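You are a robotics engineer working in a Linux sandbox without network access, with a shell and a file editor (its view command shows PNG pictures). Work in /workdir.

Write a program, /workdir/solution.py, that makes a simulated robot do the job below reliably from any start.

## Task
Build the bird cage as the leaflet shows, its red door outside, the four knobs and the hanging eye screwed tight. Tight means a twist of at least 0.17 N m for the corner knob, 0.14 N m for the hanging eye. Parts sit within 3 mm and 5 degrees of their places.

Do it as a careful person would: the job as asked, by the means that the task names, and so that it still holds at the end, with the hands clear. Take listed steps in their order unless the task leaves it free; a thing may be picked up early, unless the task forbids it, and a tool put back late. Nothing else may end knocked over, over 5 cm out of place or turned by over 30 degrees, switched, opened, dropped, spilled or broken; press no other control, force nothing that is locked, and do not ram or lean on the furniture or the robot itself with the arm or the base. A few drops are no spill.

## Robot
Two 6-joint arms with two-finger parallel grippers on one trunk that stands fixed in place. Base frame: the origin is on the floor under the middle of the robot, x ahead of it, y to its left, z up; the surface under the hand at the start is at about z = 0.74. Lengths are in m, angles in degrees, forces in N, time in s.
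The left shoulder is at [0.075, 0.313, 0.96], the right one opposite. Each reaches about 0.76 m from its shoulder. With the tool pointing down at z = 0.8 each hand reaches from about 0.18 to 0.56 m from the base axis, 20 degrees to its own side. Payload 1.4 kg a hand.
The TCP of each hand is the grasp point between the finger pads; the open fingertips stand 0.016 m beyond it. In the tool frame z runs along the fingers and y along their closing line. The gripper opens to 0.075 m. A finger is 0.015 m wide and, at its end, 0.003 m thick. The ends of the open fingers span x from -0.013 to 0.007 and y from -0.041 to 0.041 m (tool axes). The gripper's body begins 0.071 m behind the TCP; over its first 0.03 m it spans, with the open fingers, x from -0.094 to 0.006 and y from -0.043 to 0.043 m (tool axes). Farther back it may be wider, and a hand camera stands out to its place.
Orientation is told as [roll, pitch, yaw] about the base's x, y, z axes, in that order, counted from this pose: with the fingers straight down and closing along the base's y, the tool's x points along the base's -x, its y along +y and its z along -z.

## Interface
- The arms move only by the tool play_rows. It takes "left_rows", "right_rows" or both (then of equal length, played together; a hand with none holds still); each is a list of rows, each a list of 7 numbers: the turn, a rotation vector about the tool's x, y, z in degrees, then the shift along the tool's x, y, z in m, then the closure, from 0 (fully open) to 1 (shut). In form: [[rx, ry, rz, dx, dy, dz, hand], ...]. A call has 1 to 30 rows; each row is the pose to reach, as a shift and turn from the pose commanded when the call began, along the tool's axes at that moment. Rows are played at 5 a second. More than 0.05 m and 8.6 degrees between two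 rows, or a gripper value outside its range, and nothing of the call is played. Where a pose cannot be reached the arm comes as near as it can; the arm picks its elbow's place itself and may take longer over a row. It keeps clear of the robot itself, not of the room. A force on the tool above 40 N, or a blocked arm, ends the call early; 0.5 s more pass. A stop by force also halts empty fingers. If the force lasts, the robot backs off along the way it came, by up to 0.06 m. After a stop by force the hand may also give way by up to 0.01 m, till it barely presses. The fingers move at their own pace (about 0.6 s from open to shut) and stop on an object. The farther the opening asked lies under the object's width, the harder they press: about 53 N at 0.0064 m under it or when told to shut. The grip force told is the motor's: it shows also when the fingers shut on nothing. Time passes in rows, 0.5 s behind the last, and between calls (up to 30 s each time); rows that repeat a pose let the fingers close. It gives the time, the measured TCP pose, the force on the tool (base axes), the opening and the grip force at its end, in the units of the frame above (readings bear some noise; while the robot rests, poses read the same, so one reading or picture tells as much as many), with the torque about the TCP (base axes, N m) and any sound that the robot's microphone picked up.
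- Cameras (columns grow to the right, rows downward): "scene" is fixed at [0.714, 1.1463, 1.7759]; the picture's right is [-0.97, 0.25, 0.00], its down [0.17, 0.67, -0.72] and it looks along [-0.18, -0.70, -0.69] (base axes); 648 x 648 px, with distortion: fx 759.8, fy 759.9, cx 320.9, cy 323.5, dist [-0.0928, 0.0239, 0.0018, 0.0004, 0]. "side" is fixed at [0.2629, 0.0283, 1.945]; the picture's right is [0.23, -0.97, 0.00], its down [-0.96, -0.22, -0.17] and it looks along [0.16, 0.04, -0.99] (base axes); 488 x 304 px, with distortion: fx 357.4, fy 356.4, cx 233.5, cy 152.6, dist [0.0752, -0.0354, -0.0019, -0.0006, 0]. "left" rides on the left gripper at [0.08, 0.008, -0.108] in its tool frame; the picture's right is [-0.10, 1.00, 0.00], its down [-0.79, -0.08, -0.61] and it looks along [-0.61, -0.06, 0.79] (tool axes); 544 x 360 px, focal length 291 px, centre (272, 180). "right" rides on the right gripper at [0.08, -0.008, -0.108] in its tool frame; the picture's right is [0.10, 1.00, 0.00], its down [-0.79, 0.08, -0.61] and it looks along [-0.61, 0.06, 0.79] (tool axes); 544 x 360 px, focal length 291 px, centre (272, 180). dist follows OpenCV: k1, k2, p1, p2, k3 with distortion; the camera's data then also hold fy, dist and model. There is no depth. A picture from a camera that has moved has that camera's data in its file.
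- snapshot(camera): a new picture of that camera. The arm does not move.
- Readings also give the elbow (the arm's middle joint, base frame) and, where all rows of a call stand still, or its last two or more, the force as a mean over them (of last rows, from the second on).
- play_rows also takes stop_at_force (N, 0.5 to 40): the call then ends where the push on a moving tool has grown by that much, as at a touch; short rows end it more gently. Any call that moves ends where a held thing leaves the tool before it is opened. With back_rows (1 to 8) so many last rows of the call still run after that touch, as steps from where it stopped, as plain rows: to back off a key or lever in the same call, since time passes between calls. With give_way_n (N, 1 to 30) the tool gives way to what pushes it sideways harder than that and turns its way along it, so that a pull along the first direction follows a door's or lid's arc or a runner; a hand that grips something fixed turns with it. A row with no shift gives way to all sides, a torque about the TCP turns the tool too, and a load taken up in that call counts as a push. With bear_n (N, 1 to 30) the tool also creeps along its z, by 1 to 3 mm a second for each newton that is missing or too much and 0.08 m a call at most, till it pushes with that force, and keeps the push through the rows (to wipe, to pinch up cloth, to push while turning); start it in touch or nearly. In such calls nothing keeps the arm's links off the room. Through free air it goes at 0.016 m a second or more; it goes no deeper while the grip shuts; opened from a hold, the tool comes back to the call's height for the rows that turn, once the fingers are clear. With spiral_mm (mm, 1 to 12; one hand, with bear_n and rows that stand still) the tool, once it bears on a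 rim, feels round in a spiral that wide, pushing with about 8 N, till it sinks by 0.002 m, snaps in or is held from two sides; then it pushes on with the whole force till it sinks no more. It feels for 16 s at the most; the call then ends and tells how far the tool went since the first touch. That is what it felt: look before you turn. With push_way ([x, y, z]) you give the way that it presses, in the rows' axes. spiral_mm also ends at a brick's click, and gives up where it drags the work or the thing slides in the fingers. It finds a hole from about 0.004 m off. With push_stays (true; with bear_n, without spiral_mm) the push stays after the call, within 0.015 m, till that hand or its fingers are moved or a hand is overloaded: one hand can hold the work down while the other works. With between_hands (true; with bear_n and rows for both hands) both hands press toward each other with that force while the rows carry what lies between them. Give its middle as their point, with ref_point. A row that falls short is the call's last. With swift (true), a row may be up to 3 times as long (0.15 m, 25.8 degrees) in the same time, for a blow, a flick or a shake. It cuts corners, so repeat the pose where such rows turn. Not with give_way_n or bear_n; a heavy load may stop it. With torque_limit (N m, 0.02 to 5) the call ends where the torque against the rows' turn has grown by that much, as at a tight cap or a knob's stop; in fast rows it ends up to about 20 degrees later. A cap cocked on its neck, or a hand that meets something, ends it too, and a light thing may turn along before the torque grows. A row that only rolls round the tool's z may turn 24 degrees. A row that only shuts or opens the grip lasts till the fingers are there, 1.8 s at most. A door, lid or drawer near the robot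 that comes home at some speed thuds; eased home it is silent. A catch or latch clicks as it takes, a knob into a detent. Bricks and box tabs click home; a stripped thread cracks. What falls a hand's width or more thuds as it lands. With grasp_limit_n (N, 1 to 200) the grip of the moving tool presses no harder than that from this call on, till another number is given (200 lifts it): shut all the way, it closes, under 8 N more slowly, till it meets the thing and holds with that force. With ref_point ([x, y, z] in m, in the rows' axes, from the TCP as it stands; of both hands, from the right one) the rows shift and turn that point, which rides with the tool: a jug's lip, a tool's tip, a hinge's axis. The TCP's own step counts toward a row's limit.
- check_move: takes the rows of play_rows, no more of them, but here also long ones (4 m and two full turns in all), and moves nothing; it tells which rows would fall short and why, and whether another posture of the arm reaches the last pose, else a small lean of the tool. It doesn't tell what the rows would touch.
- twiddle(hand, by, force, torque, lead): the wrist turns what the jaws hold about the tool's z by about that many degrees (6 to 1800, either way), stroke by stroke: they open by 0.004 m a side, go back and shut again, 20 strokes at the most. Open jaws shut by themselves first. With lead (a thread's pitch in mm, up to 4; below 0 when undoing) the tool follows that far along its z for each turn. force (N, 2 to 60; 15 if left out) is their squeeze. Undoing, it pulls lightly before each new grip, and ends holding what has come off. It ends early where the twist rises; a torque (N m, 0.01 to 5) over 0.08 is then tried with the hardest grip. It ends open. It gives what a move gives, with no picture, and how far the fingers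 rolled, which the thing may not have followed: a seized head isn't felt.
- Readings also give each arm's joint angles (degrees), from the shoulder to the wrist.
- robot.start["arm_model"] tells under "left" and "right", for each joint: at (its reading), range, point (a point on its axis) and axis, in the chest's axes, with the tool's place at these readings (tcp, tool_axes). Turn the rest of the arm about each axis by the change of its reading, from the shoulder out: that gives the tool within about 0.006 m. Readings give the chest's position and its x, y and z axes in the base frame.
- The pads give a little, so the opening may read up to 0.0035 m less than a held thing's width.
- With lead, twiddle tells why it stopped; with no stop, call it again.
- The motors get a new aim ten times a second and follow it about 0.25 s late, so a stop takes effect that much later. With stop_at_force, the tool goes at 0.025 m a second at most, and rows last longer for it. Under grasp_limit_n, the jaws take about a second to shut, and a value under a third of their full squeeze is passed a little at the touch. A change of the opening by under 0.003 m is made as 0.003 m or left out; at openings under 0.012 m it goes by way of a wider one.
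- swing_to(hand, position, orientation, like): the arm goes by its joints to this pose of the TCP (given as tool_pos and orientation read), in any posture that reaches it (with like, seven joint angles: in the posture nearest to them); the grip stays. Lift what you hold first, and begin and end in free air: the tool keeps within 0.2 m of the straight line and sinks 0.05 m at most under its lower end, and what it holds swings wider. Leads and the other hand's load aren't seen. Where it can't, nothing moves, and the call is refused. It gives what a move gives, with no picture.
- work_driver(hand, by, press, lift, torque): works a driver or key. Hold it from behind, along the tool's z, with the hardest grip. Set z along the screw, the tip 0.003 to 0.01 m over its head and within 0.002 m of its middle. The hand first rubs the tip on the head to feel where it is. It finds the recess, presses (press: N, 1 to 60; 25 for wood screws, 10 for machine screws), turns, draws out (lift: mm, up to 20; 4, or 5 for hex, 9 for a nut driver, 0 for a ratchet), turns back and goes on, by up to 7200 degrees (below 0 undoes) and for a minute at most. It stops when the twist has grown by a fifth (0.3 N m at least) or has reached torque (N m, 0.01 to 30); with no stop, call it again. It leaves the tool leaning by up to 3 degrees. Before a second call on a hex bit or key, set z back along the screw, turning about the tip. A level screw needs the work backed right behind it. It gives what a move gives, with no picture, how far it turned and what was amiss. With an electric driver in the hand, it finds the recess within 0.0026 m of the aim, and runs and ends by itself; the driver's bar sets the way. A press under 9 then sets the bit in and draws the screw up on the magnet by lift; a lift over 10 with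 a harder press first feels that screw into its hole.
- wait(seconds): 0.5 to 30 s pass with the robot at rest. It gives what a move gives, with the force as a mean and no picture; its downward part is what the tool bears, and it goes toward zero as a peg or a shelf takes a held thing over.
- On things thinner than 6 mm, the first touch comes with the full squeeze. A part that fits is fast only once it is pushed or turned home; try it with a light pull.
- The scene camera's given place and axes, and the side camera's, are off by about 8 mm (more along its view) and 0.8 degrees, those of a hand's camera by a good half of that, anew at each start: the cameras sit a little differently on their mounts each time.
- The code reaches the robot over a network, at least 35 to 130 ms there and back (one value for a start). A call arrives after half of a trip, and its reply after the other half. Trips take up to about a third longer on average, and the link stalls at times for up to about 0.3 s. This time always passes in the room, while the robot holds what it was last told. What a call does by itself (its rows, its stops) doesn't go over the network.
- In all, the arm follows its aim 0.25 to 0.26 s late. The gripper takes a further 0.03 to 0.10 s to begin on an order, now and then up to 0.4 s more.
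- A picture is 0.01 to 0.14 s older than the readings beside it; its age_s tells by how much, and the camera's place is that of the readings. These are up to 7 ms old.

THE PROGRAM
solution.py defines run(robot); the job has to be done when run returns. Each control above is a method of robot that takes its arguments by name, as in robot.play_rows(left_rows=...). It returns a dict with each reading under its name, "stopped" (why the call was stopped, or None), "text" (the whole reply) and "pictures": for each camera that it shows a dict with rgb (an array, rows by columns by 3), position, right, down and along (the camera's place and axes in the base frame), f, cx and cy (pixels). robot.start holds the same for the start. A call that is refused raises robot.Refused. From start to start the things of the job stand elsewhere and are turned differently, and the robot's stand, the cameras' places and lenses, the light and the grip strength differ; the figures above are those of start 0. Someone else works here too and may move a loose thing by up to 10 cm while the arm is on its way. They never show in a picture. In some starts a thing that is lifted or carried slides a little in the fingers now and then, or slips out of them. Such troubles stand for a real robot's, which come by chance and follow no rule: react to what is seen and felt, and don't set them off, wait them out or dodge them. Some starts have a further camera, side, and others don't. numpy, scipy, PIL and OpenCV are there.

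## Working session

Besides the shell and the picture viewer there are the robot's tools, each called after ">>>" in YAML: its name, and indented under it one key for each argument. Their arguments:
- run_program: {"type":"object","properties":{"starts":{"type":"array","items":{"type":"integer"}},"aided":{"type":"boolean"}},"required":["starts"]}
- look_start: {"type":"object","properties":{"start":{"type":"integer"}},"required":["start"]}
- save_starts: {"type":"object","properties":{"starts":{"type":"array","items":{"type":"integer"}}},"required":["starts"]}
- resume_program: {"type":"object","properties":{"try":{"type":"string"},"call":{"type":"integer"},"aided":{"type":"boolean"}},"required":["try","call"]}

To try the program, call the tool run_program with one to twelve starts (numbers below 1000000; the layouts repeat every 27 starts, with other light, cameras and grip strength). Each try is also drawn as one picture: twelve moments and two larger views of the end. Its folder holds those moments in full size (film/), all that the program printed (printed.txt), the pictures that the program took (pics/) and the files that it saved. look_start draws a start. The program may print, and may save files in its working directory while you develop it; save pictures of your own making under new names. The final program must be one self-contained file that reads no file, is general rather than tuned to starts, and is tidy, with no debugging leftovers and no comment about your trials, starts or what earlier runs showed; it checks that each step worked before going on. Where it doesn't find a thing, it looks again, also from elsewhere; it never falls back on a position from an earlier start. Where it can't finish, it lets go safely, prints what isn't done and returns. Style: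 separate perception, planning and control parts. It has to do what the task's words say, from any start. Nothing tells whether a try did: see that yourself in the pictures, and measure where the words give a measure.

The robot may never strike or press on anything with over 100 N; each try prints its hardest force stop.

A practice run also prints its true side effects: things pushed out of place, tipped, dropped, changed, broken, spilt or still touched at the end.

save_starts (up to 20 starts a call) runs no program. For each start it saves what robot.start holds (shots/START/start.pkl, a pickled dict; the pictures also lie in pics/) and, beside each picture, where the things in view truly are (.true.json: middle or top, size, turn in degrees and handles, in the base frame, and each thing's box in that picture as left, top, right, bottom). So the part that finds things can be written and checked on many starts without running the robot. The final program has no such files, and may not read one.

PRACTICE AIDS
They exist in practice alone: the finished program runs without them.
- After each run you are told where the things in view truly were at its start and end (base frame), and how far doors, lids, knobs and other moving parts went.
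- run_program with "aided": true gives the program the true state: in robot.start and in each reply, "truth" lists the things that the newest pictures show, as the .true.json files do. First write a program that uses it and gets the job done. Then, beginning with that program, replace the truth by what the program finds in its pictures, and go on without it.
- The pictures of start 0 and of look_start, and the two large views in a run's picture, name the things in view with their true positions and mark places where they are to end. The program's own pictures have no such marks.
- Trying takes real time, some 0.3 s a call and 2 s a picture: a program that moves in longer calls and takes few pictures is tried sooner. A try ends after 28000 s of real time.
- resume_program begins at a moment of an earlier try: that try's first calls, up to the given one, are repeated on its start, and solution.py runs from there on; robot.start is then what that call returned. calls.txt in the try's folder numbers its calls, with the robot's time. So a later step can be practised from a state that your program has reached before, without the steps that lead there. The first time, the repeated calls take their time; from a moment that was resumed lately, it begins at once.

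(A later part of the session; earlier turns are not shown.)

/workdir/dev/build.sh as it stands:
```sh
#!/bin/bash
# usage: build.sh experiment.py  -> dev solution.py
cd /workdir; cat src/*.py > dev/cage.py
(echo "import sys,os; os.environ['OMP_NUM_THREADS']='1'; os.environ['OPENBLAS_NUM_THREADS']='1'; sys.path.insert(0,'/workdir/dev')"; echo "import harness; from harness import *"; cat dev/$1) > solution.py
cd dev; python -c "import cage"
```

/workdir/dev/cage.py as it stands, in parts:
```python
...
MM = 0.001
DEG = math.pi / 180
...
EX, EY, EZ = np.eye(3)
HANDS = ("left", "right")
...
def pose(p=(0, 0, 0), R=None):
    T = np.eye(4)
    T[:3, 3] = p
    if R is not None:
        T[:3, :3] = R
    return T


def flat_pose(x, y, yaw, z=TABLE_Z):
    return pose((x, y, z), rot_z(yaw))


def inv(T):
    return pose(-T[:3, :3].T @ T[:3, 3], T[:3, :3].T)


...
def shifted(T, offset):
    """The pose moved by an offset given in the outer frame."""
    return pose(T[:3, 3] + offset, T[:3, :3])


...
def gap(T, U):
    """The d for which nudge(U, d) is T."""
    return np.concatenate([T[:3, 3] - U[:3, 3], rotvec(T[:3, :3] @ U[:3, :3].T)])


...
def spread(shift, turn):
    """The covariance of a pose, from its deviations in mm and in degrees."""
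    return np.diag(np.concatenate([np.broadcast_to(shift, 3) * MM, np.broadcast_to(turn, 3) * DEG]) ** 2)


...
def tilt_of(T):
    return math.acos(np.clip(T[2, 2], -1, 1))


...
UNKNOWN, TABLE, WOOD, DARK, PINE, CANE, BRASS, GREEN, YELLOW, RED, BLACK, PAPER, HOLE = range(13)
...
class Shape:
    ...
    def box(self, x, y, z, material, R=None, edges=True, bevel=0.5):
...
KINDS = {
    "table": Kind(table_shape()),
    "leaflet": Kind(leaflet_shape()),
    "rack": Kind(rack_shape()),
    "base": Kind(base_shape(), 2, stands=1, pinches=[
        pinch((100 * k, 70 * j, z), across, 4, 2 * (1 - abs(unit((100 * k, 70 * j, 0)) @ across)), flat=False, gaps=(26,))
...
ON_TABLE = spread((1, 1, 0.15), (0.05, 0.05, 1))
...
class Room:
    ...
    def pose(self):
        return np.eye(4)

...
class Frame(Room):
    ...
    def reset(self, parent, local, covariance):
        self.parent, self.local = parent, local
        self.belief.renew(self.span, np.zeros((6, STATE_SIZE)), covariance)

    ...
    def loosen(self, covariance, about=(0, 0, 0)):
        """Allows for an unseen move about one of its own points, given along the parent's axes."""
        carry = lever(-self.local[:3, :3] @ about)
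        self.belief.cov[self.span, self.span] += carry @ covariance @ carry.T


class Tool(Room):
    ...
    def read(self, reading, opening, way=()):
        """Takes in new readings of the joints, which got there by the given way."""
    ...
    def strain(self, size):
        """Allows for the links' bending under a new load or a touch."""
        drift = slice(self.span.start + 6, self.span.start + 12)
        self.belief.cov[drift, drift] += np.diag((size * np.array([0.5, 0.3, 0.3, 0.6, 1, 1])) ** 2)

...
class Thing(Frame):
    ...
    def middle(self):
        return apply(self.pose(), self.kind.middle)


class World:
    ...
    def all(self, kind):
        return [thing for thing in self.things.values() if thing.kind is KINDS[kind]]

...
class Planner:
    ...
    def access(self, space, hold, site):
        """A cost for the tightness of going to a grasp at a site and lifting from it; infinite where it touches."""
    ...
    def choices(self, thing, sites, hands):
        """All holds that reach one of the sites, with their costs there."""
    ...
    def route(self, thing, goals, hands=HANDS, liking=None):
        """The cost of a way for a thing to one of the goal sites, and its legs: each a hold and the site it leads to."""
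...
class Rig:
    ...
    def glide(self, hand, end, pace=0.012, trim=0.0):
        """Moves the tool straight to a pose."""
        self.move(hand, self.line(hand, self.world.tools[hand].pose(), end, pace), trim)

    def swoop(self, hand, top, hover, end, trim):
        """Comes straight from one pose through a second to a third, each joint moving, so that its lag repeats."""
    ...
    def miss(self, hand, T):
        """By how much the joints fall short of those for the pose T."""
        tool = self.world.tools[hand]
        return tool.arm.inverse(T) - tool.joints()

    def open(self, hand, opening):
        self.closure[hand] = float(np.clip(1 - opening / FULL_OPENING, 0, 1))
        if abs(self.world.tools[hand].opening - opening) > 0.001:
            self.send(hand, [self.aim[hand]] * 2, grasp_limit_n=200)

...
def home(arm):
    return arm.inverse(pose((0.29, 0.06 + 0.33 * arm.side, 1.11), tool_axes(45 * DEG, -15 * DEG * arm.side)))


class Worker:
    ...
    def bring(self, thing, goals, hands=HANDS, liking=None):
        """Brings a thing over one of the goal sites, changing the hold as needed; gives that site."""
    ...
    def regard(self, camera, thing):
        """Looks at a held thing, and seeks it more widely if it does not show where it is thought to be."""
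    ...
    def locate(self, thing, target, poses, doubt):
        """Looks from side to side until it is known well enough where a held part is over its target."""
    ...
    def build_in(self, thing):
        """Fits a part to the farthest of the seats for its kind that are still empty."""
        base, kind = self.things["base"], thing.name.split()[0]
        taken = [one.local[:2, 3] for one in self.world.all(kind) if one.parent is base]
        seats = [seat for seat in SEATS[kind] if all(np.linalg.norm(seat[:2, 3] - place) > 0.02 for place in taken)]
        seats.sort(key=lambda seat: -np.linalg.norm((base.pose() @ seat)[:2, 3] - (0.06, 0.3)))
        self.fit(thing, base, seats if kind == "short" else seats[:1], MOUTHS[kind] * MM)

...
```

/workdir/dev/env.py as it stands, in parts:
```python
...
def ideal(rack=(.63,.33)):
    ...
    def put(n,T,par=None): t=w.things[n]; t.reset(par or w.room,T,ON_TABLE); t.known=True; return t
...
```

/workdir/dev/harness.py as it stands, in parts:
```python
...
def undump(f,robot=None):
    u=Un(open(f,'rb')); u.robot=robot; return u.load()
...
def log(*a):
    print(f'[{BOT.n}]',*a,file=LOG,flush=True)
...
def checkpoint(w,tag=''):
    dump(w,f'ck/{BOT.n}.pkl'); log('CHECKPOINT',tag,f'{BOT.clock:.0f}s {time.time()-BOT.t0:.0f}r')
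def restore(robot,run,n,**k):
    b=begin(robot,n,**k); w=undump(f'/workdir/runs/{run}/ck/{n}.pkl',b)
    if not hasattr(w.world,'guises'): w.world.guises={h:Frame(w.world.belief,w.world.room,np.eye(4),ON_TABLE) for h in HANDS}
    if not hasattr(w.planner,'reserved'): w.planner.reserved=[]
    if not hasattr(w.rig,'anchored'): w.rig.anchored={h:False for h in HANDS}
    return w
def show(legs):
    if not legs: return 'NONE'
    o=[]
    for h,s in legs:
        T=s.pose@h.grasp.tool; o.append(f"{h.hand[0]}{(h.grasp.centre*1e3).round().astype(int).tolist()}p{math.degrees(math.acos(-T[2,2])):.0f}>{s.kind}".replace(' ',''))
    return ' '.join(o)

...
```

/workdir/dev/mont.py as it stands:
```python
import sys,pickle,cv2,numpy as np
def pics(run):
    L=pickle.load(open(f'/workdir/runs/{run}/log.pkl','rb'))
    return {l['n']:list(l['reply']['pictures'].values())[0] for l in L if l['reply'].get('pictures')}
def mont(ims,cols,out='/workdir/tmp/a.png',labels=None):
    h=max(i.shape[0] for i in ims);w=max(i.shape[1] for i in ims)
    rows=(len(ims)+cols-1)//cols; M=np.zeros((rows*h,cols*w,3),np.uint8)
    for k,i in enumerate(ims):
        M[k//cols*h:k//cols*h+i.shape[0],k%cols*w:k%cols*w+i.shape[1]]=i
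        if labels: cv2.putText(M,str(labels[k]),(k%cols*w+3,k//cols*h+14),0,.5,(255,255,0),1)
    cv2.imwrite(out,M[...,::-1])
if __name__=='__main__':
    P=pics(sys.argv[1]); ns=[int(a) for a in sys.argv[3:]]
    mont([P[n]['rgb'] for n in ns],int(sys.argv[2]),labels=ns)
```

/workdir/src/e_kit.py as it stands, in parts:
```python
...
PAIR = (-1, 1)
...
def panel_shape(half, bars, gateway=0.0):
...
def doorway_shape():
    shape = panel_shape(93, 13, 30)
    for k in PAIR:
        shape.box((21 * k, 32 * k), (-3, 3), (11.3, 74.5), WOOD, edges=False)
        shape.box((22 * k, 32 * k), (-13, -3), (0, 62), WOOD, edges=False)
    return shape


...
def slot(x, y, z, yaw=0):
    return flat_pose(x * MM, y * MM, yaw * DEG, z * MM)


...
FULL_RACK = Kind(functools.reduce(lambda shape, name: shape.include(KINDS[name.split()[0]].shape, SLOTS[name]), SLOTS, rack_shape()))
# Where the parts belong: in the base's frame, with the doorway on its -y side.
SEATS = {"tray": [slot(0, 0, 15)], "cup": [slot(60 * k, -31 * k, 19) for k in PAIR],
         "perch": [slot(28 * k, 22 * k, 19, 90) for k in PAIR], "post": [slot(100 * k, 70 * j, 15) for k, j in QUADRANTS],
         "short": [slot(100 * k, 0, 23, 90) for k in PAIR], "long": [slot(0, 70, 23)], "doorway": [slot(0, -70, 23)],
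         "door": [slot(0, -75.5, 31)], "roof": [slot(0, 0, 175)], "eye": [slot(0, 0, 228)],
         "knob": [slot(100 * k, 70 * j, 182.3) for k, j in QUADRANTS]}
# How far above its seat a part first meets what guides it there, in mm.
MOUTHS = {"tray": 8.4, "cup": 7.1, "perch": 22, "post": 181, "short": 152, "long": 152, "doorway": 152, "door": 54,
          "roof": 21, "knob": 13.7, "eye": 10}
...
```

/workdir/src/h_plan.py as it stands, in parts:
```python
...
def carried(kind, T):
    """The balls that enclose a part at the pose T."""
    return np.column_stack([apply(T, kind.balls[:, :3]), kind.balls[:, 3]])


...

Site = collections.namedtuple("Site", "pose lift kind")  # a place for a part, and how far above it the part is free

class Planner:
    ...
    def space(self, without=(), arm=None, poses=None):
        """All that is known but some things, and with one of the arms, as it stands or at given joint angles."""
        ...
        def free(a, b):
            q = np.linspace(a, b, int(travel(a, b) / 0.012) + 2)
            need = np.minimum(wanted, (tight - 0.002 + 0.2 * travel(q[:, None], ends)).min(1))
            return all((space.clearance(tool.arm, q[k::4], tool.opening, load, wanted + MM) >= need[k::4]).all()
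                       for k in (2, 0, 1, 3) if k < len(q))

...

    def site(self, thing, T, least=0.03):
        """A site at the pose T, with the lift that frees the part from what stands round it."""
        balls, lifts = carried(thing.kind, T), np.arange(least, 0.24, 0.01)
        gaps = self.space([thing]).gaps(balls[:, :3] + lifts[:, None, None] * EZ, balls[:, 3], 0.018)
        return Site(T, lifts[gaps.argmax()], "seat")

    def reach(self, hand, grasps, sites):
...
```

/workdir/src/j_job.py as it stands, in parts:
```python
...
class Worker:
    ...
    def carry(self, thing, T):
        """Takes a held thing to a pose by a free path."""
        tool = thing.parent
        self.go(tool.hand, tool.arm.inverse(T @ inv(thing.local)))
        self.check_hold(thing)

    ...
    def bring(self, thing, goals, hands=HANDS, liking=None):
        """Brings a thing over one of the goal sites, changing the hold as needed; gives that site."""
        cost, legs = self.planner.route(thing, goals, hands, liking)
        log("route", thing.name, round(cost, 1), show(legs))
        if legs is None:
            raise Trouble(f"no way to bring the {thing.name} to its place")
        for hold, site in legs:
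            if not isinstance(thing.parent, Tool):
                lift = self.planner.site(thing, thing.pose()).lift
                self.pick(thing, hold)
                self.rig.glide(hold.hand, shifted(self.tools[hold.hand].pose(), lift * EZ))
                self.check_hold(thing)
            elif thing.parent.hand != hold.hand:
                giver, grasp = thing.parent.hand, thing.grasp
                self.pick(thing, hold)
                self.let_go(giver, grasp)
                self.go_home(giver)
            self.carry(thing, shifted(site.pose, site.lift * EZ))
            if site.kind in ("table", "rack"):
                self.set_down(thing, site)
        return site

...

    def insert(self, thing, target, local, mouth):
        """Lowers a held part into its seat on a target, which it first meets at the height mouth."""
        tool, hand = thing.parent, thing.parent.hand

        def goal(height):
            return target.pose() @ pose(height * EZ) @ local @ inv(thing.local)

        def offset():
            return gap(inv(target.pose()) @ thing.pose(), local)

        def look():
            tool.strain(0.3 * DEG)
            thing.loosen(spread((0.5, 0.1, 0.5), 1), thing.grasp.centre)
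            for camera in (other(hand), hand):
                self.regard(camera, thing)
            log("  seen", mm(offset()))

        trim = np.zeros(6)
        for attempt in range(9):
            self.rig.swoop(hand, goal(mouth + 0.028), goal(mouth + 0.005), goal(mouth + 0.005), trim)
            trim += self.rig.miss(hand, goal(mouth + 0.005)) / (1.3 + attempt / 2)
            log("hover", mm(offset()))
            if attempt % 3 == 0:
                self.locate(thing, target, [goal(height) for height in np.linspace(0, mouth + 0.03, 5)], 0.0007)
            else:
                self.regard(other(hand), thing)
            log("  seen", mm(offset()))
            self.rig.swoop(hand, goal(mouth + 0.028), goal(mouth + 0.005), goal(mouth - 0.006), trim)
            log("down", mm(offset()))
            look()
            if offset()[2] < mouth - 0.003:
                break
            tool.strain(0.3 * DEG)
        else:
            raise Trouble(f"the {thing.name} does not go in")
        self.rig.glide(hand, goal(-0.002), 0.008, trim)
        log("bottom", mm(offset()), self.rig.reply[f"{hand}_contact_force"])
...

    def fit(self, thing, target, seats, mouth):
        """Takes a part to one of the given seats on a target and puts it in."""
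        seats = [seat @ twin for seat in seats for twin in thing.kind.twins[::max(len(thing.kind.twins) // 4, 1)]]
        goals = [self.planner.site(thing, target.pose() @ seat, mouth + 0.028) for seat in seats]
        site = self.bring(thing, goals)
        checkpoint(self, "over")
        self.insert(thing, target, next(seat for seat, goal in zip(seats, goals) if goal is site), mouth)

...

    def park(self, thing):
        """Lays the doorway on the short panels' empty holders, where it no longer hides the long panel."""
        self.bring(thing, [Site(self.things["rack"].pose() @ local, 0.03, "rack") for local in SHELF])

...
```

View /workdir/tmp/a.png

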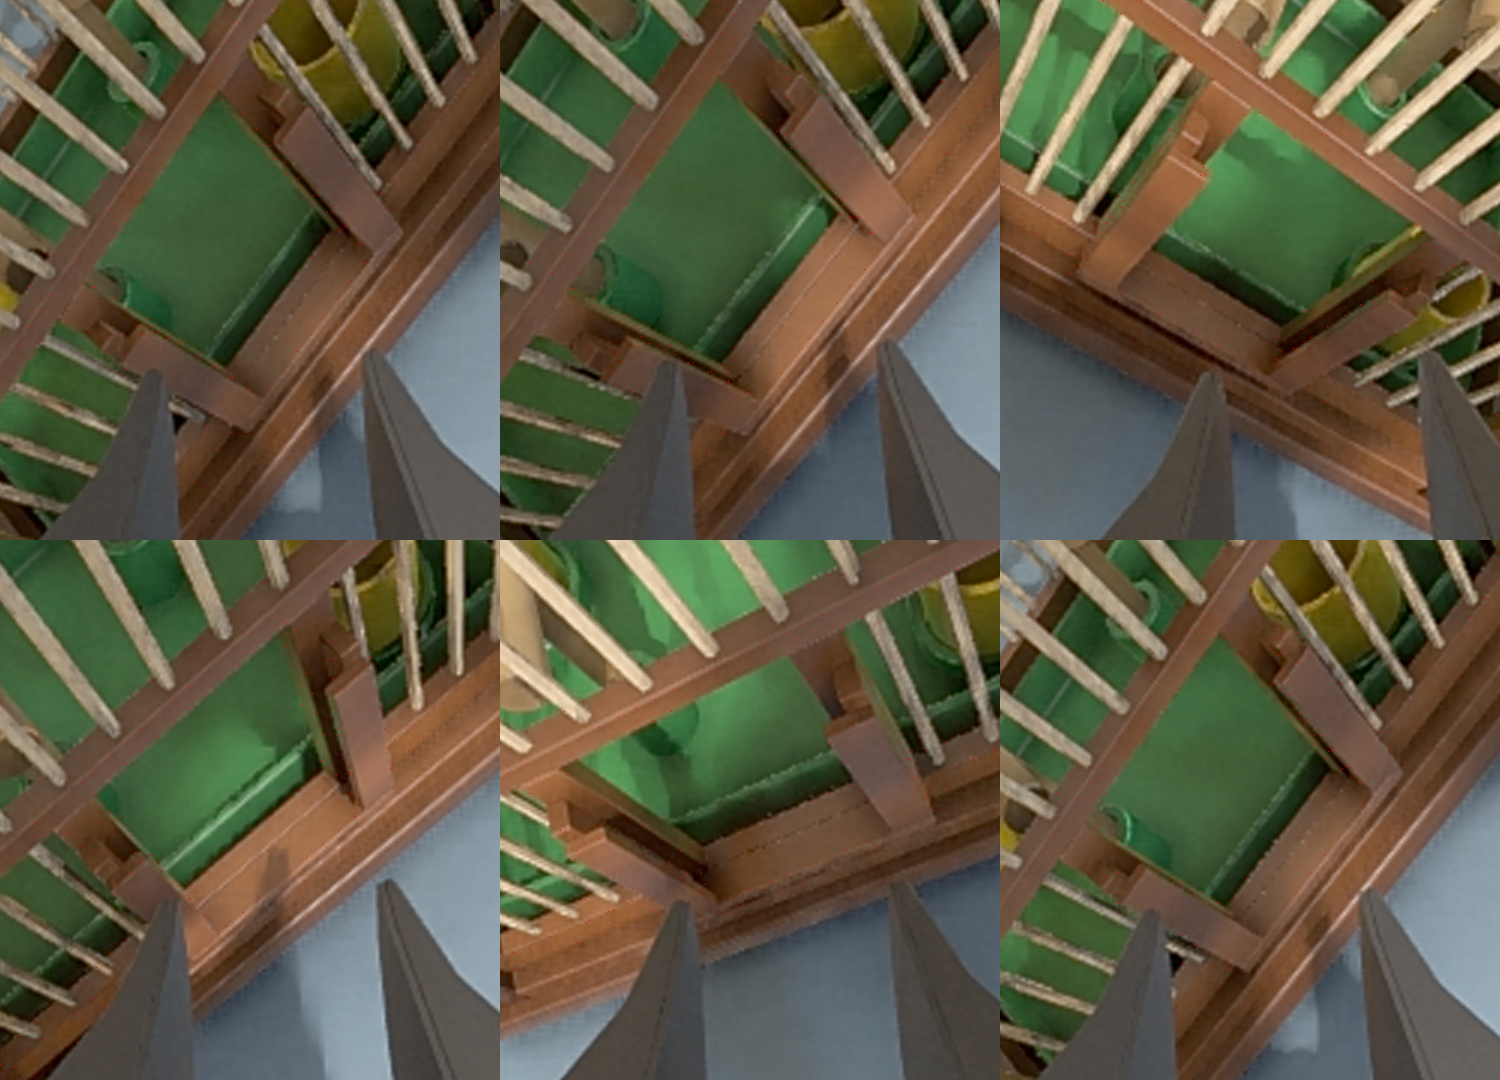

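```bash
cd /workdir; python - <<'E'
import re
p='src/e_kit.py'; s=open(p).read()
s=s.replace('''    shape = panel_shape(93, 13, 30)
    for k in PAIR:
        shape.box((21 * k, 32 * k), (-3, 3), (11.3, 74.5), WOOD, edges=False)
        shape.box((22 * k, 32 * k), (-13, -3), (0, 62), WOOD, edges=False)
    return shape
''','''    shape = panel_shape(93, 13, 30).box((-27.2, 27.2), (-11.3, -3), (1, 11.2), WOOD)
    for k in PAIR:
        shape.box((22.3 * k, 30.7 * k), (-3, 3), (11.3, 74.5), WOOD)
        shape.box((27.2 * k, 32 * k), (-8.9, -3), (1, 61), WOOD).box((22 * k, 32 * k), (-11.3, -8.9), (1, 61), WOOD)
    return shape
''')
s=s.replace('"door": [slot(0, -75.5, 31)]','"door": [slot(0, -5.9, 11.2)]').replace('"door": 54','"door": 49.8')
s=s.replace("# Where the parts belong: in the base's frame, with the doorway on its -y side.","# Where the parts belong: in the base's frame, with the doorway on its -y side; the door in the doorway's frame.")
open(p,'w').write(s)
p='src/j_job.py'; s=open(p).read()
s=s.replace('''    def insert(self, thing, target, local, mouth):
        """Lowers a held part into its seat on a target, which it first meets at the height mouth."""
        tool, hand = thing.parent, thing.parent.hand

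        def goal(height):
            return target.pose() @ pose(height * EZ) @ local @ inv(thing.local)
''','''    def insert(self, thing, target, local, mouth, aside):
        """Lowers a held part into its seat on a target, which it first meets at the height mouth, coming from aside."""
        tool, hand = thing.parent, thing.parent.hand

        def goal(height, share=0.0):
            return target.pose() @ pose(height * EZ + share * aside) @ local @ inv(thing.local)
''')
s=s.replace('''            self.rig.swoop(hand, goal(mouth + 0.028), goal(mouth + 0.005), goal(mouth + 0.005), trim)
            trim += self.rig.miss(hand, goal(mouth + 0.005)) / (1.3 + attempt / 2)
''','''            hover = goal(mouth + 0.005, 0.3)
            self.rig.swoop(hand, goal(mouth + 0.028, 0.6), hover, hover, trim)
            trim += self.rig.miss(hand, hover) / (1.3 + attempt / 2)
''')
s=s.replace('''            self.rig.swoop(hand, goal(mouth + 0.028), goal(mouth + 0.005), goal(mouth - 0.006), trim)
''','''            self.rig.swoop(hand, goal(mouth + 0.028, 0.3), goal(mouth + 0.005), goal(mouth - 0.006), trim)
''')
s=s.replace('''    def fit(self, thing, target, seats, mouth):''','''    def fit(self, thing, target, seats, mouth, aside=np.zeros(3)):''')
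s=s.replace('''        goals = [self.planner.site(thing, target.pose() @ seat, mouth + 0.028) for seat in seats]
''','''        goals = [self.planner.site(thing, target.pose() @ seat, mouth + 0.028, target.pose()[:3, :3] @ aside) for seat in seats]
''')
s=s.replace('if goal is site), mouth)','if goal is site), mouth, aside)')
s=s.replace('''    def park(self''','''    def hang(self, door):
        """Slides the door into the doorway's guides, coming from outside."""
        self.fit(door, self.things["doorway"], SEATS["door"], MOUTHS["door"] * MM, -0.015 * EY)

    def park(self''')
s=s.replace('self.carry(thing, shifted(site.pose, site.lift * EZ))','self.carry(thing, shifted(site.pose, site.lift * EZ + site.aside))')
open(p,'w').write(s)
p='src/h_plan.py'; s=open(p).read()
s=s.replace('''Site = collections.namedtuple("Site", "pose lift kind")  # a place for a part, and how far above it the part is free''','''# A place for a part, and how far above and beside it the part is free.
Site = collections.namedtuple("Site", "pose lift kind aside", defaults=(0.0,))''')
s=s.replace('''    def site(self, thing, T, least=0.03):
        """A site at the pose T, with the lift that frees the part from what stands round it."""
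        balls, lifts = carried(thing.kind, T), np.arange(least, 0.24, 0.01)
        gaps = self.space([thing]).gaps(balls[:, :3] + lifts[:, None, None] * EZ, balls[:, 3], 0.018)
        return Site(T, lifts[gaps.argmax()], "seat")
''','''    def site(self, thing, T, least=0.03, aside=0.0):
        """A site at the pose T, with the lift that frees the part from what stands round it."""
        balls, lifts = carried(thing.kind, T), np.arange(least, 0.24, 0.01)
        gaps = self.space([thing]).gaps(balls[:, :3] + aside + lifts[:, None, None] * EZ, balls[:, 3], 0.018)
        return Site(T, lifts[np.argmax(gaps - 0.12 * lifts)], "seat", aside)
''')
open(p,'w').write(s)
E
cat > dev/x7.py <<'E'
def run(robot):
    w=restore(robot,'025_start12',482,states=True); T=w.things
    try:
        for f,n in ((w.hang,'door'),(w.build_in,'roof')):
            f(T[n]); checkpoint(w,n)
    except Exception: log(traceback.format_exc())
E
cd dev; ./build.sh x7.py; cat L; cat env.py
```

```text
#!/bin/bash
# log of a run without the see lines
d=$(ls -d /workdir/runs/${1}* | tail -1); grep -v '^    see' $d/log.txt | cut -c1-${2:-200}
import os
os.environ['OMP_NUM_THREADS']='1';os.environ['OPENBLAS_NUM_THREADS']='1'
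import glob,pickle,json,time,sys
os.system('cat /workdir/src/*.py > /workdir/dev/cage.py')
import cage,harness
from harness import *
np.set_printoptions(precision=2,suppress=True,linewidth=200)
from mont import mont
def start_of(n): return pickle.load(open(f'/workdir/shots/{n}/start.pkl','rb'))
def reading_of(d,h):
    T=pose(d[h+'_tool_pos'],Rotation.from_euler('xyz',d[h+'_orientation'],degrees=True).as_matrix()@TOOL_DOWN)
    return Kinematics(h).inverse(T)
def world_of(d):
    w=World()
    for h in HANDS: w.tools[h].read(reading_of(d,h),d[h+'_opening']); w.tools[h].lash[:]=0
    return w
def truth(start):
    T={}
    for f in glob.glob(f'/workdir/shots/{start}/pics/*.true.json'):
        for t in json.load(open(f))['things']: T[(t['name'],tuple(t['centre']))]=t
    nm={'cage base':'base','cage floor insert':'tray','short cage panel':'short','long cage panel':'long','doorway cage panel':'doorway','corner post':'post','perch':'perch','seed cup':'cup','cage roof':'roof','cage door':'door'}
    return [(nm[t['name']],t) for t in T.values()]
def ideal(rack=(.63,.33)):
    w=World()
    def put(n,T,par=None): t=w.things[n]; t.reset(par or w.room,T,ON_TABLE); t.known=True; return t
    r=put('rack',flat_pose(*rack,0)); put('table',pose((.0055,-.264,0)),r); put('leaflet',flat_pose(rack[0]+.13,rack[1]-.31,0))
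    for n,T in SLOTS.items(): put(n,T,r)
    for t in w.tools.values(): t.arm.foot[:3,:3]=np.eye(3)
    w.put=put; P=Planner(w); P.surveyed=True
    return w,P
```

>>> resume_program:
  try: "025_start12"
  call: 482
  aided: true

```text
start 12: the program ran to its end; ended at 1096 s after 74 calls; force stops 0; side effects: none; picture: runs/027_start12/film.png
truly, at the start (base frame, m): cage base middle [0.512, 0.052, 0.838], turned 167.0 degrees; cage floor insert middle [0.317, -0.303, 0.753], turned -80.0 degrees; short cage panel middle [0.4, 0.33, 0.823], turned -90.0 degrees; short cage panel middle [0.46, 0.33, 0.823], turned -90.0 degrees; doorway cage panel middle [0.515, 0.33, 0.823], turned -90.0 degrees; long cage panel middle [0.58, 0.33, 0.823], turned -90.0 degrees; cage door middle [0.378, 0.211, 0.75], turned 161.0 degrees; corner post middle [0.33, 0.415, 0.828], turned -90.0 degrees; corner post middle [0.33, 0.358, 0.828], turned -90.0 degrees; corner post middle [0.33, 0.301, 0.828], turned -90.0 degrees; corner post middle [0.33, 0.244, 0.828], turned -90.0 degrees; perch middle [0.38, 0.478, 0.787], turned -90.0 degrees; seed cup middle [0.497, -0.413, 0.755], turned 175.0 degrees; perch middle [0.46, 0.478, 0.787], turned -90.0 degrees; seed cup middle [0.443, -0.418, 0.755], turned -24.0 degrees; cage roof middle [0.542, -0.224, 0.771], turned -76.0 degrees
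truly, at the end (base frame, m): cage base middle [0.384, 0.018, 0.838], turned 176.0 degrees; cage floor insert middle [0.383, 0.018, 0.768], turned -4.0 degrees; short cage panel middle [0.284, 0.025, 0.838], turned 86.0 degrees; short cage panel middle [0.483, 0.011, 0.838], turned 86.0 degrees; doorway cage panel middle [0.388, 0.092, 0.838], turned 176.0 degrees; long cage panel middle [0.378, -0.053, 0.838], turned 176.0 degrees; cage door middle [0.388, 0.104, 0.808], turned 176.0 degrees; corner post middle [0.288, 0.095, 0.835], turned -94.0 degrees; corner post middle [0.279, -0.045, 0.835], turned 175.0 degrees; corner post middle [0.488, 0.081, 0.835], turned -94.0 degrees; corner post middle [0.478, -0.059, 0.835], turned -92.0 degrees; perch middle [0.413, 0.038, 0.798], turned 86.0 degrees; seed cup middle [0.441, -0.017, 0.774], turned -157.0 degrees; perch middle [0.354, -0.002, 0.798], turned 86.0 degrees; seed cup middle [0.326, 0.053, 0.774], turned 65.0 degrees; cage roof middle [0.384, 0.017, 0.946], turned 176.0 degrees
```

```bash
cd /workdir/dev; ./L 027 190; ls ../runs/027_start12/ov/*.jpg | xargs -n1 basename | tr '\n' ' '
```

```text
[482] route door 10.6 l[0,0,56]p71>air r[0,0,5]p78>air l[0,-14,59]p30>seat
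[489] at [0.5 0.2 0.0 | -0.0 -0.1 -0.1] -0.8
[491] hold 0.48 [-0.2 -0.1 -0.5 | -0.1 0.0 -0.2]
[493] hold 0.72 [0.1 -0.1 -0.1 | 0.1 0.2 -0.0]
[501] at [2.3 -1.6 -0.4 | 0.2 0.3 -0.0] 0.0
[506] hold 0.72 [0.0 -0.0 -0.0 | -0.2 0.0 -0.1]
[513] at [0.7 -0.1 -0.8 | -0.2 0.0 0.1] -1.1
[519] hold 0.45 [-0.1 -0.1 0.6 | 0.2 -0.3 0.0]
[519] CHECKPOINT over 1039s 40r
[520] hover [1.3 -4.4 55.4 | -0.0 -0.2 0.2]
[520] views 0 []
[520]   seen [1.3 -4.4 55.4 | -0.0 -0.2 0.2]
[521] down [-0.2 -0.3 44.1 | 0.4 0.1 -0.2]
[522]     right 0.22 ERR [0.2 0.3 0.2] tilt e1.1 t1 yaw e-0.1 t0 true [  1.  -86.1 111. ]
[523]     left 0.32 ERR [ 0.3  0.1 -0.2] tilt e1.4 t1 yaw e0.3 t0 true [  1.  -86.1 111. ]
[523]   seen [0.2 0.9 44.1 | 1.4 -0.0 -0.1]
[524] bottom [0.6 0.7 1.2 | 0.2 0.2 -0.3] [-0.8, 1.0, 3.9]
[525]     right 0.16 ERR [-0.2  0.6  0.4] tilt e1.2 t1 yaw e0.2 t0 true [  2.  -86.1  68. ]
[526]     left 0.42 ERR [-0.4  0.1  0.1] tilt e1.1 t1 yaw e0.2 t0 true [  2.  -86.1  68. ]
[526]   seen [-0.1 0.7 1.3 | 0.8 0.9 -0.1]
[530]   left [-0.2 0.5 0.9 | 1.4 0.6 -0.0] ERR [-0.6 -0.4 -0.4] tilt e1.5 t0 yaw e0.3 t0 true [  2.  -86.1  68. ]
[530] CHECKPOINT door 1053s 51r
[530] route roof 1.7 r[0,0,47]p30>seat
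[537] at [-0.5 -1.6 -2.6 | 0.1 0.0 -0.1] 0.5
[539] hold 0.45 [-0.4 0.1 -0.0 | -0.2 -0.0 0.2]
[542] hold 0.51 [0.3 0.0 -0.1 | 0.0 -0.0 -0.0]
[542] CHECKPOINT over 1078s 64r
[543] hover [1.2 0.7 20.5 | 0.5 -0.8 -0.1]
[543] views 67 [0.45 0.49 0.51 0.53 0.53 0.54 0.54 0.55]
[545]     left 0.51 ERR [ 0.1 -0.7  1.2] tilt e0.7 t1 yaw e0.1 t0 true [  0.9   1.1 225. ]
[546]     right 0.47 ERR [ 0.1 -0.8  1.2] tilt e0.7 t1 yaw e0.1 t0 true [  0.9   1.1 225. ]
[546]   doubt 0.37
[546]   seen [1.3 0.6 19.7 | 0.5 -0.5 0.1]
[547] down [1.1 0.7 12.6 | 0.2 -0.4 0.1]
[548]     left 0.48 ERR [ 0.  -0.6  0.7] tilt e0.6 t1 yaw e0.1 t0 true [  0.9   1.1 218. ]
[549]     right 0.47 ERR [ 0.  -0.6  0.7] tilt e0.6 t1 yaw e0.1 t0 true [  0.9   1.1 218. ]
[549]   seen [1.2 0.6 12.2 | 0.3 -0.5 0.1]
[550] bottom [-0.1 0.2 0.3 | -0.1 0.1 0.1] [4.5, 5.6, 2.9]
[551]     left 0.45 ERR [-0.1 -0.6 -0.3] tilt e0.1 t0 yaw e0.1 t0 true [ -0.1   1.  207. ]
[552]     right 0.43 ERR [-0.2 -0.6 -0.3] tilt e0.2 t0 yaw e0.1 t0 true [ -0.1   1.  207. ]
[552]   seen [-0.3 0.4 0.2 | 0.1 0.2 0.1]
[556]   left [-0.2 0.2 0.4 | 0.1 0.1 -0.0] ERR [-0.1 -0.9  0.9] tilt e0.2 t0 yaw e-0.0 t0 true [ -0.1   1.  206. ]
[556] CHECKPOINT roof 1096s 84r
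0485_left.jpg 0487_left.jpg 0491_left.jpg 0493_left.jpg 0497_right.jpg 0499_right.jpg 0506_right.jpg 0509_left.jpg 0511_left.jpg 0519_left.jpg 0522_right.jpg 0523_left.jpg 0525_right.jpg 0526_left.jpg 0529_right.jpg 0530_left.jpg 0533_right.jpg 0535_right.jpg 0539_right.jpg 0542_right.jpg 0545_left.jpg 0546_right.jpg 0548_left.jpg 0549_right.jpg 0551_left.jpg 0552_right.jpg 0555_left.jpg 0556_right.jpg 
```

```bash
cd /workdir; sed -n 1,138p src/c_arm.py | grep -v '^$' | head -130; cd dev; cat > t.py <<'E'
from env import *
w=undump('/workdir/runs/027_start12/ck/556.pkl')
for t in w.world.all('knob')+w.world.all('eye')+[w.things['base']]: print(t.name,t.known,t.middle()*1e3,tilt_of(t.pose())/DEG)
E
python t.py
```

```text
# ---------------------------------------------------------------------------- geometry: the arms
LIMITS = np.array([[-148, 173], [-88, 118], [2, 175], [-88, 88], [2, 178], [-118, 118]]) * DEG
UPPER_ARM, FOREARM, WRIST_LINK = 0.264, np.array([-0.06, 0, 0.245]), 0.0741
WRIST_TO_TCP = np.array([0.044, 0, 0.1663])
TOOL_DOWN = np.diag([-1.0, 1.0, -1.0])
FULL_OPENING = 0.075
# A finger's profile in mm: z, x of the straight edge, x of the flared edge, thickness, pad's setback.
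FINGER = np.array([
    (13.8, 6.6, -5.4, 2.5, 0.2), (10.8, 6.5, -7.7, 3.3, 0.15), (5.8, 6.4, -12.4, 4.2, 0.15), (-2.2, 6.4, -19.8, 5.65, 0.35),
    (-12.2, 6.5, -28.2, 7.4, 0.9), (-22.2, 6.7, -37.1, 11.4, 1.5), (-32.2, 6.7, -44.8, 15.55, 1.8),
    (-44.2, 6.8, -53.5, 20.6, 1.9), (-56.0, 6.8, -88.0, 24.0, 1.9)])
# The links' masses: link, centre of mass, kg.
MASSES = ((1, (0, 0, 0.13), 0.6), (2, (-0.05, 0, 0.12), 0.6), (3, (0, 0, 0.04), 0.35), (5, (0, 0, 0), 0.35),
          (6, (-0.04, 0, -0.11), 0.7))
def tool_axes(pitch, yaw, roll=0.0):
    """The tool leaning by pitch from straight down toward the heading yaw, rolled about its fingers."""
    return rot_z(yaw) @ rot_y(-pitch) @ TOOL_DOWN @ rot_z(roll)
def turns(axis, angles):
    """Rotation matrices about a coordinate axis, one for each angle."""
    R, i, j = np.zeros((len(angles), 3, 3)), (axis + 1) % 3, (axis + 2) % 3
    R[:, axis, axis], R[:, i, i], R[:, j, j] = 1, np.cos(angles), np.cos(angles)
    R[:, j, i], R[:, i, j] = np.sin(angles), -np.sin(angles)
    return R
def chain(a, b, radius, count):
    return [(*p, radius) for p in np.linspace(a, b, count)]
class Kinematics:
    """One arm's joints, and its links as balls."""
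    def __init__(self, hand):
        self.side = 1 if hand == "left" else -1
        self.foot = pose((0.06, 0.3 * self.side, 0.96))
        self.mount = pose((0.0797, 0.0077 * self.side, -0.1085), Rotation.from_matrix([
            (-0.0975 * self.side, -0.787, -0.6092), (0.9952, -0.077 * self.side, -0.0597 * self.side),
            (0, -0.6121, 0.7907)]).as_matrix())
        body = [(x, y, -84, 20) for x in (-77, -44, -11) for y in (-27, 0, 27)] + [(-44, 0, z, 31) for z in (-118, -145, -172)]
        body += [(-82, 0, -110, 16), (88, 8 * self.side, -118, 19)] + chain((-8, 0, -121), (70, 7 * self.side, -119), 7, 8)
        links = [(1, chain((0, 0, 60), (0, 0, 264), 47, 5)), (2, chain((-45, 0, 30), (-60, 0, 215), 38, 6)),
                 (3, [(0, -12, 0, 36), (0, 12, 0, 36), (-52, 0, 30, 26), (-60, 0, 72, 36)]), (6, body)]
        self.link = np.concatenate([np.full(len(balls), link) for link, balls in links])
        self.balls = np.vstack([balls for _, balls in links]) * MM
        finger = []
        for z in (12.8, 9.5, 5.8, 1.5, -4, -11, -20, -31, -44, -57):
            front, back, thick = (np.interp(-z, -FINGER[:, 0], FINGER[:, k]) for k in (1, 2, 3))
            count = int((front - back) / max(thick, 5)) + 1
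            finger += chain((front - thick / 2, thick / 2, z), (back + thick / 2, thick / 2, z), thick / 2, count)
        self.finger = np.array(finger + [(-6, 12, -72, 13), (-44, 12, -72, 13), (-80, 12, -72, 13)]) * MM
    def frames(self, q):
        """For rows of joint angles, the axes and origins of the six links and the tool."""
        q = np.atleast_2d(q)
        R = [self.foot[:3, :3] @ turns(2, -self.side * q[:, 0])]
        p = [np.tile(self.foot[:3, 3], (len(q), 1))]
        for k, offset in ((1, (0.02, 0, 0)), (2, (0, 0, UPPER_ARM)), (3, FOREARM)):
            p.append(p[-1] + R[-1] @ offset)
            R.append(R[-1] @ turns(1, q[:, k]))
        p += [p[-1] + R[-1][:, :, 2] * WRIST_LINK] * 2
        R.append(R[-1] @ turns(0, -self.side * q[:, 4]))
        R.append(R[-1] @ turns(1, q[:, 5]))
        R.append(R[-1] @ rot_x(self.side * math.pi / 2))
        p.append(p[-1] + R[-1] @ WRIST_TO_TCP)
        return np.stack(R, 1), np.stack(p, 1)
    def forward(self, q):
        """The tool's pose for joint angles, or a stack of poses for rows of them."""
        R, p = self.frames(q)
        T = np.tile(np.eye(4), (len(R), 1, 1))
        T[:, :3, :3], T[:, :3, 3] = R[:, 6], p[:, 6]
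        return T if np.ndim(q) == 2 else T[0]
    def axes(self, R):
        return np.stack([-self.side * R[:, 0, :, 2], R[:, 1, :, 1], R[:, 2, :, 1], R[:, 3, :, 1],
                         -self.side * R[:, 4, :, 0], R[:, 5, :, 1]], 1)
    def jacobian(self, q):
        """The tool's shift and turn for each joint's turn."""
        R, p = self.frames(q)
        axes = self.axes(R)[0]
        return np.vstack([np.cross(axes, p[0, 6] - p[0, :6]).T, axes.T])
    def weight(self, q):
        """The torque that the arm's own weight puts on each joint."""
        R, p = self.frames(q)
        axes, torque = self.axes(R), np.zeros((len(R), 6))
        for link, centre, mass in MASSES:
            arms = (p[:, link] + R[:, link] @ centre)[:, None] - p[:, :6]
            torque += (axes * np.cross(arms, -9.8 * mass * EZ)).sum(2) * (np.arange(6) <= link)
        return torque.reshape(np.shape(q))
    def inverse(self, T):
        """Joint angles for a pose of the tool or a stack of them; nan where the arm is too short."""
        stack = inv(self.foot) @ T.reshape(-1, 4, 4)
        wrist = stack[:, :3, 3] - stack[:, :3, :3] @ WRIST_TO_TCP
        heading = np.arctan2(wrist[:, 1], wrist[:, 0])
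        R = turns(2, -heading) @ stack[:, :3, :3]
        sway = np.arccos(np.clip(-self.side * R[:, 1, 2], -1, 1))
        lean = wrap(np.arctan2(R[:, 0, 2], R[:, 2, 2]) - 2.2) + 2.2
        rest = turns(0, self.side * sway) @ turns(1, -lean) @ R @ rot_x(-self.side * math.pi / 2)
        out = np.hypot(wrist[:, 0], wrist[:, 1]) - 0.02 - WRIST_LINK * np.sin(lean)
        up, fore = wrist[:, 2] - WRIST_LINK * np.cos(lean), np.linalg.norm(FOREARM)
        cos = (out ** 2 + up ** 2 - UPPER_ARM ** 2 - fore ** 2) / (2 * UPPER_ARM * fore)
        bend = np.where(np.abs(cos) <= 1, np.arccos(np.clip(cos, -1, 1)), np.nan)
        shoulder = np.arctan2(out, up) - np.arctan2(fore * np.sin(bend), UPPER_ARM + fore * np.cos(bend))
        elbow = bend + math.atan2(-FOREARM[0], FOREARM[2])
        q = np.stack([-self.side * heading, shoulder, elbow, lean - shoulder - elbow, sway,
                      np.arctan2(rest[:, 0, 2], rest[:, 0, 0])], 1)
        return q.reshape(T.shape[:-2] + (6,))
    def fingers(self, opening):
        one = self.finger + (0, opening / 2, 0, 0)
        return np.vstack([one, one * (1, -1, 1, 1)])
    def body(self, q, opening, extra=np.zeros((0, 4))):
        """The centres and radii of the balls of the links, the fingers and extra balls on the tool."""
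        R, p = self.frames(q)
        balls = np.vstack([self.balls, self.fingers(opening), extra])
        link = np.concatenate([self.link, np.full(len(balls) - len(self.link), 6)])
        centres = np.empty((len(R), len(balls), 3))
        for k in (1, 2, 3, 6):
            centres[:, link == k] = balls[link == k, :3] @ R[:, k].transpose(0, 2, 1) + p[:, k, None]
        return centres, balls[:, 3]
def joint_room(q):
    """How far joint angles are from their stops and from a stretched elbow or wrist; negative when out of reach."""
    room = np.minimum(q - LIMITS[:, 0], LIMITS[:, 1] - q).min(-1)
    straight = np.minimum(q[..., 2] - 22 * DEG, 75 * DEG - np.abs(q[..., 4] - math.pi / 2)) / 2
    return np.nan_to_num(np.minimum(room, straight), nan=-1.0)
knob 1 True [278.41 216.6  753.39] 82.02723054265587
knob 2 True [653.14 216.88 752.26] 88.69890909520473
knob 3 True [286.82 160.45 751.61] 89.85432132318527
knob 4 True [262.29 369.59 751.48] 82.58237883733668
eye True [ 310.94 -105.89  747.02] 101.35245301867091
base True [380.18  17.9  837.7 ] 0.0914358306262982
```

```bash
cd /workdir; cat > dev/x8.py <<'E'
def run(robot):
    w=restore(robot,'027_start12',556,states=True); T=w.things; base=T['base']
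    try:
        knob=T['knob 1']
        seat=min(SEATS['knob'],key=lambda s:np.linalg.norm((base.pose()@s)[:2,3]-(.06,.3)))
        def liking(holds,goals): return np.array([[0 if h.grasp.tool[2,2]<-.99 and h.hand=='left' else np.inf]*len(goals) for h in holds])
        seats=[seat@tw for tw in knob.kind.twins[::6]]
        goals=[w.planner.site(knob,base.pose()@s,.042) for s in seats]
        site=w.bring(knob,goals,HANDS,liking); checkpoint(w,'over')
        local=next(s for s,g in zip(seats,goals) if g is site)
        hand='left'; tool=w.tools[hand]; mouth=.0137
        def goal(h): return base.pose()@pose(h*EZ)@local@inv(knob.local)
        def offset(): return gap(inv(base.pose())@knob.pose(),local)
        trim=np.zeros(6)
        w.rig.swoop(hand,goal(mouth+.028),goal(mouth+.005),goal(mouth+.005),trim); trim+=w.rig.miss(hand,goal(mouth+.005))/1.3
        log('hover',mm(offset()))
        w.locate(knob,base,[goal(h) for h in (0,.02,.04)],.0007); log('seen',mm(offset()))
        w.rig.swoop(hand,goal(mouth+.028),goal(mouth+.005),goal(mouth-.004),trim)
        for h in (None,mouth-.008,mouth-.012):
            if h: w.rig.glide(hand,goal(h),.008,trim)
            log('down',mm(offset()),w.rig.reply['left_contact_force'])
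            tool.strain(.3*DEG); knob.loosen(spread((.5,.1,.5),1),knob.grasp.centre)
            w.regard('right',knob); w.regard('left',knob); log('  seen',mm(offset())); checkpoint(w)
    except Exception: log(traceback.format_exc())
E
cd dev; ./build.sh x8.py
```

```text
(no output)
```

>>> resume_program:
  try: "027_start12"
  call: 556

```text
start 12: the program ran to its end; ended at 1096 s after 0 calls; force stops 0; side effects: none; picture: runs/028_start12/film.png
truly, at the start (base frame, m): cage base middle [0.512, 0.052, 0.838], turned 167.0 degrees; cage floor insert middle [0.317, -0.303, 0.753], turned -80.0 degrees; short cage panel middle [0.4, 0.33, 0.823], turned -90.0 degrees; short cage panel middle [0.46, 0.33, 0.823], turned -90.0 degrees; doorway cage panel middle [0.515, 0.33, 0.823], turned -90.0 degrees; long cage panel middle [0.58, 0.33, 0.823], turned -90.0 degrees; cage door middle [0.378, 0.211, 0.75], turned 161.0 degrees; corner post middle [0.33, 0.415, 0.828], turned -90.0 degrees; corner post middle [0.33, 0.358, 0.828], turned -90.0 degrees; corner post middle [0.33, 0.301, 0.828], turned -90.0 degrees; corner post middle [0.33, 0.244, 0.828], turned -90.0 degrees; perch middle [0.38, 0.478, 0.787], turned -90.0 degrees; seed cup middle [0.497, -0.413, 0.755], turned 175.0 degrees; perch middle [0.46, 0.478, 0.787], turned -90.0 degrees; seed cup middle [0.443, -0.418, 0.755], turned -24.0 degrees; cage roof middle [0.542, -0.224, 0.771], turned -76.0 degrees
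truly, at the end (base frame, m): cage base middle [0.384, 0.018, 0.838], turned 176.0 degrees; cage floor insert middle [0.383, 0.018, 0.768], turned -4.0 degrees; short cage panel middle [0.284, 0.025, 0.838], turned 86.0 degrees; short cage panel middle [0.483, 0.011, 0.838], turned 86.0 degrees; doorway cage panel middle [0.388, 0.092, 0.838], turned 176.0 degrees; long cage panel middle [0.378, -0.053, 0.838], turned 176.0 degrees; cage door middle [0.388, 0.104, 0.808], turned 176.0 degrees; corner post middle [0.288, 0.095, 0.835], turned -94.0 degrees; corner post middle [0.279, -0.045, 0.835], turned 175.0 degrees; corner post middle [0.488, 0.081, 0.835], turned -94.0 degrees; corner post middle [0.478, -0.059, 0.835], turned -92.0 degrees; perch middle [0.413, 0.038, 0.798], turned 86.0 degrees; seed cup middle [0.441, -0.017, 0.774], turned -157.0 degrees; perch middle [0.354, -0.002, 0.798], turned 86.0 degrees; seed cup middle [0.326, 0.053, 0.774], turned 65.0 degrees; cage roof middle [0.384, 0.017, 0.946], turned 176.0 degrees
```

```bash
cd /workdir/dev; ./L 028 190; ls ../runs/028_start12/ov/*.jpg | xargs -n1 basename | tr '\n' ' '
```

```text
[556] route knob 1 inf NONE
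[556] Traceback (most recent call last):
  File "solution.py", line 11, in run
    site=w.bring(knob,goals,HANDS,liking); checkpoint(w,'over')
  File "/workdir/dev/cage.py", line 2199, in bring
    raise Trouble(f"no way to bring the {thing.name} to its place")
cage.Trouble: no way to bring the knob 1 to its place
ls: cannot access '../runs/028_start12/ov/*.jpg': No such file or directory
basename: missing operand
Try 'basename --help' for more information.
```

```bash
cd /workdir/dev; cat > t.py <<'E'
from env import *
w=undump('/workdir/runs/027_start12/ck/556.pkl'); P=w.planner; T=w.things; base=T['base']
G=KINDS['knob'].grasps
print(len(G), collections.Counter((round(math.degrees(math.acos(-g.tool[2,2]))),round(g.tool[2,3]*1e3)) for g in G if g.hold is G[0].hold))
for n in ('knob 1','knob 2','knob 3','knob 4','eye'):
    k=T[n]; st=P.site(k,k.pose()); sp=P.space([k]); H,C=P.choices(k,[st],HANDS)
    ok=[h for h in H if P.access(sp,h,st)<9]
    print(n,st.lift,len(H),collections.Counter((h.hand,round(math.degrees(math.acos(-h.grasp.tool[2,2])))) for h in ok))
k=T['knob 1']; sp=P.space([k])
for seat in SEATS['knob']:
    g=P.site(k,base.pose()@seat,.042); H,C=P.choices(k,[g],HANDS); ok=[h for h in H if P.access(sp,h,g)<9]
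    print(g.pose[:3,3],g.lift,len(H),collections.Counter((h.hand,round(math.degrees(math.acos(-h.grasp.tool[2,2])))) for h in ok))
E
python t.py
```

```text
3456 Counter({(90, 8): 24, (165, 8): 8, (165, 3): 8, (165, -2): 8, (150, 8): 8, (150, 4): 8, (150, -1): 8, (135, 8): 8, (135, 4): 8, (135, 1): 8, (120, 8): 8, (120, 6): 8, (120, 3): 8, (105, 8): 8, (105, 7): 8, (105, 5): 8, (75, 8): 8, (75, 9): 8, (75, 11): 8, (60, 8): 8, (60, 13): 8, (45, 8): 8, (45, 12): 8, (45, 15): 8, (30, 8): 8, (30, 12): 8, (30, 17): 8, (15, 8): 8, (15, 13): 8, (15, 18): 8, (180, 8): 4, (180, 3): 4, (180, -2): 4, (60, 10): 4, (0, 8): 4, (0, 13): 4, (0, 18): 4, (60, 11): 4})
knob 1 0.03 442 Counter({('left', 90): 1})
knob 2 0.03 138 Counter({('left', 90): 1})
knob 3 0.03 438 Counter()
knob 4 0.03 242 Counter({('left', 90): 1})
eye 0.03 358 Counter({('right', 75): 2})
[0.49 0.08 0.92] 0.042 522 Counter({('left', 15): 2})
[ 0.48 -0.06  0.92] 0.042 544 Counter({('right', 15): 1})
[0.29 0.09 0.92] 0.042 910 Counter({('left', 15): 34, ('left', 0): 23, ('right', 15): 14, ('left', 30): 2, ('left', 60): 1, ('left', 45): 1, ('right', 30): 1})
[ 0.28 -0.04  0.92] 0.042 994 Counter({('right', 15): 31, ('right', 0): 23, ('left', 15): 22, ('left', 0): 4, ('right', 45): 1, ('right', 30): 1})
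```

```bash
cd /workdir/dev; cat > routes.py <<'E'
from env import *
class Fake(Worker):
    def __init__(s,rack,spot):
        s.world,s.planner=ideal(rack); s.things,s.tools=s.world.things,s.world.tools; s.out=[]
        for t in s.tools.values(): t.read(home(t.arm),.03)
        s.world.put('base',spot)
    def bring(s,thing,goals,hands=HANDS,liking=None):
        t=time.time(); c,legs=s.planner.route(thing,goals,hands,liking); s.out.append(f"   {thing.name} {c:.1f} {show(legs)}")
        site=legs[-1][1] if legs else goals[0]; thing.reset(s.world.room,site.pose,ON_TABLE); return site
    def insert(s,thing,target,local,*a): thing.reset(target,local,ON_TABLE)
cage.checkpoint=lambda *a:0
rx,ry,x,y,yaw=map(float,sys.argv[1:6])
w=Fake((rx,ry),flat_pose(x,y,yaw*DEG)); T=w.things; W=w.world; base=T['base']
W.put('tray',flat_pose(.45,-.35,1)); w.build_in(T['tray'])
for k in (1,2): W.put(f'cup {k}',flat_pose(.45,-.35,1)); w.build_in(T[f'cup {k}'])
for n in ('perch 1','perch 2','post 1','post 2','post 3','post 4','short 1','short 2'): w.build_in(T[n])
w.park(T['doorway']); w.build_in(T['long']); w.build_in(T['doorway'])
W.put('door',flat_pose(.42,-.3,1)@KINDS['door'].rests[0]); w.hang(T['door'])
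W.put('roof',flat_pose(.52,-.3,1)); w.build_in(T['roof'])
print(sys.argv[1:]); print('\n'.join(w.out))
E
(python routes.py .68 .33 .41 0 -90 > ../tmp/r1.txt 2>&1 &  python routes.py .58 .23 .36 -.03 -90 > ../tmp/r2.txt 2>&1; wait); paste ../tmp/r1.txt ../tmp/r2.txt | column -t -s$'\t' | cut -c1-220
```

```text
bash: column: command not found
```

```bash
cd /workdir/dev; cat ../tmp/r1.txt ../tmp/r2.txt | cut -c1-150
```

```text
Traceback (most recent call last):
  File "/workdir/dev/routes.py", line 2, in <module>
    class Fake(Worker):
               ^^^^^^
NameError: name 'Worker' is not defined
['.58', '.23', '.36', '-.03', '-90']
   tray 0.5 r[28,22,19]p45>seat
   cup 1 1.4 r[0,0,21]p30>seat
   cup 2 1.2 r[0,0,21]p45>seat
   perch 1 0.8 l[0,0,73]p15>seat
   perch 2 0.7 l[0,0,73]p15>seat
   post 1 1.0 r[0,0,145]p45>seat
   post 2 0.9 l[0,0,125]p45>seat
   post 3 0.9 l[0,0,125]p45>seat
   post 4 0.8 l[0,0,145]p45>seat
   short 1 0.4 l[0,0,144]p45>seat
   short 2 4.1 l[-17,0,144]p45>seat
   doorway 2.9 l[0,0,104]p15>rack
   long 2.6 l[0,0,104]p60>seat
   doorway 6.9 l[0,0,104]p88>air r[0,0,144]p45>seat
   door 7.4 r[0,0,56]p96>air l[0,-14,59]p15>seat
   roof 0.7 r[0,0,47]p45>seat
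```

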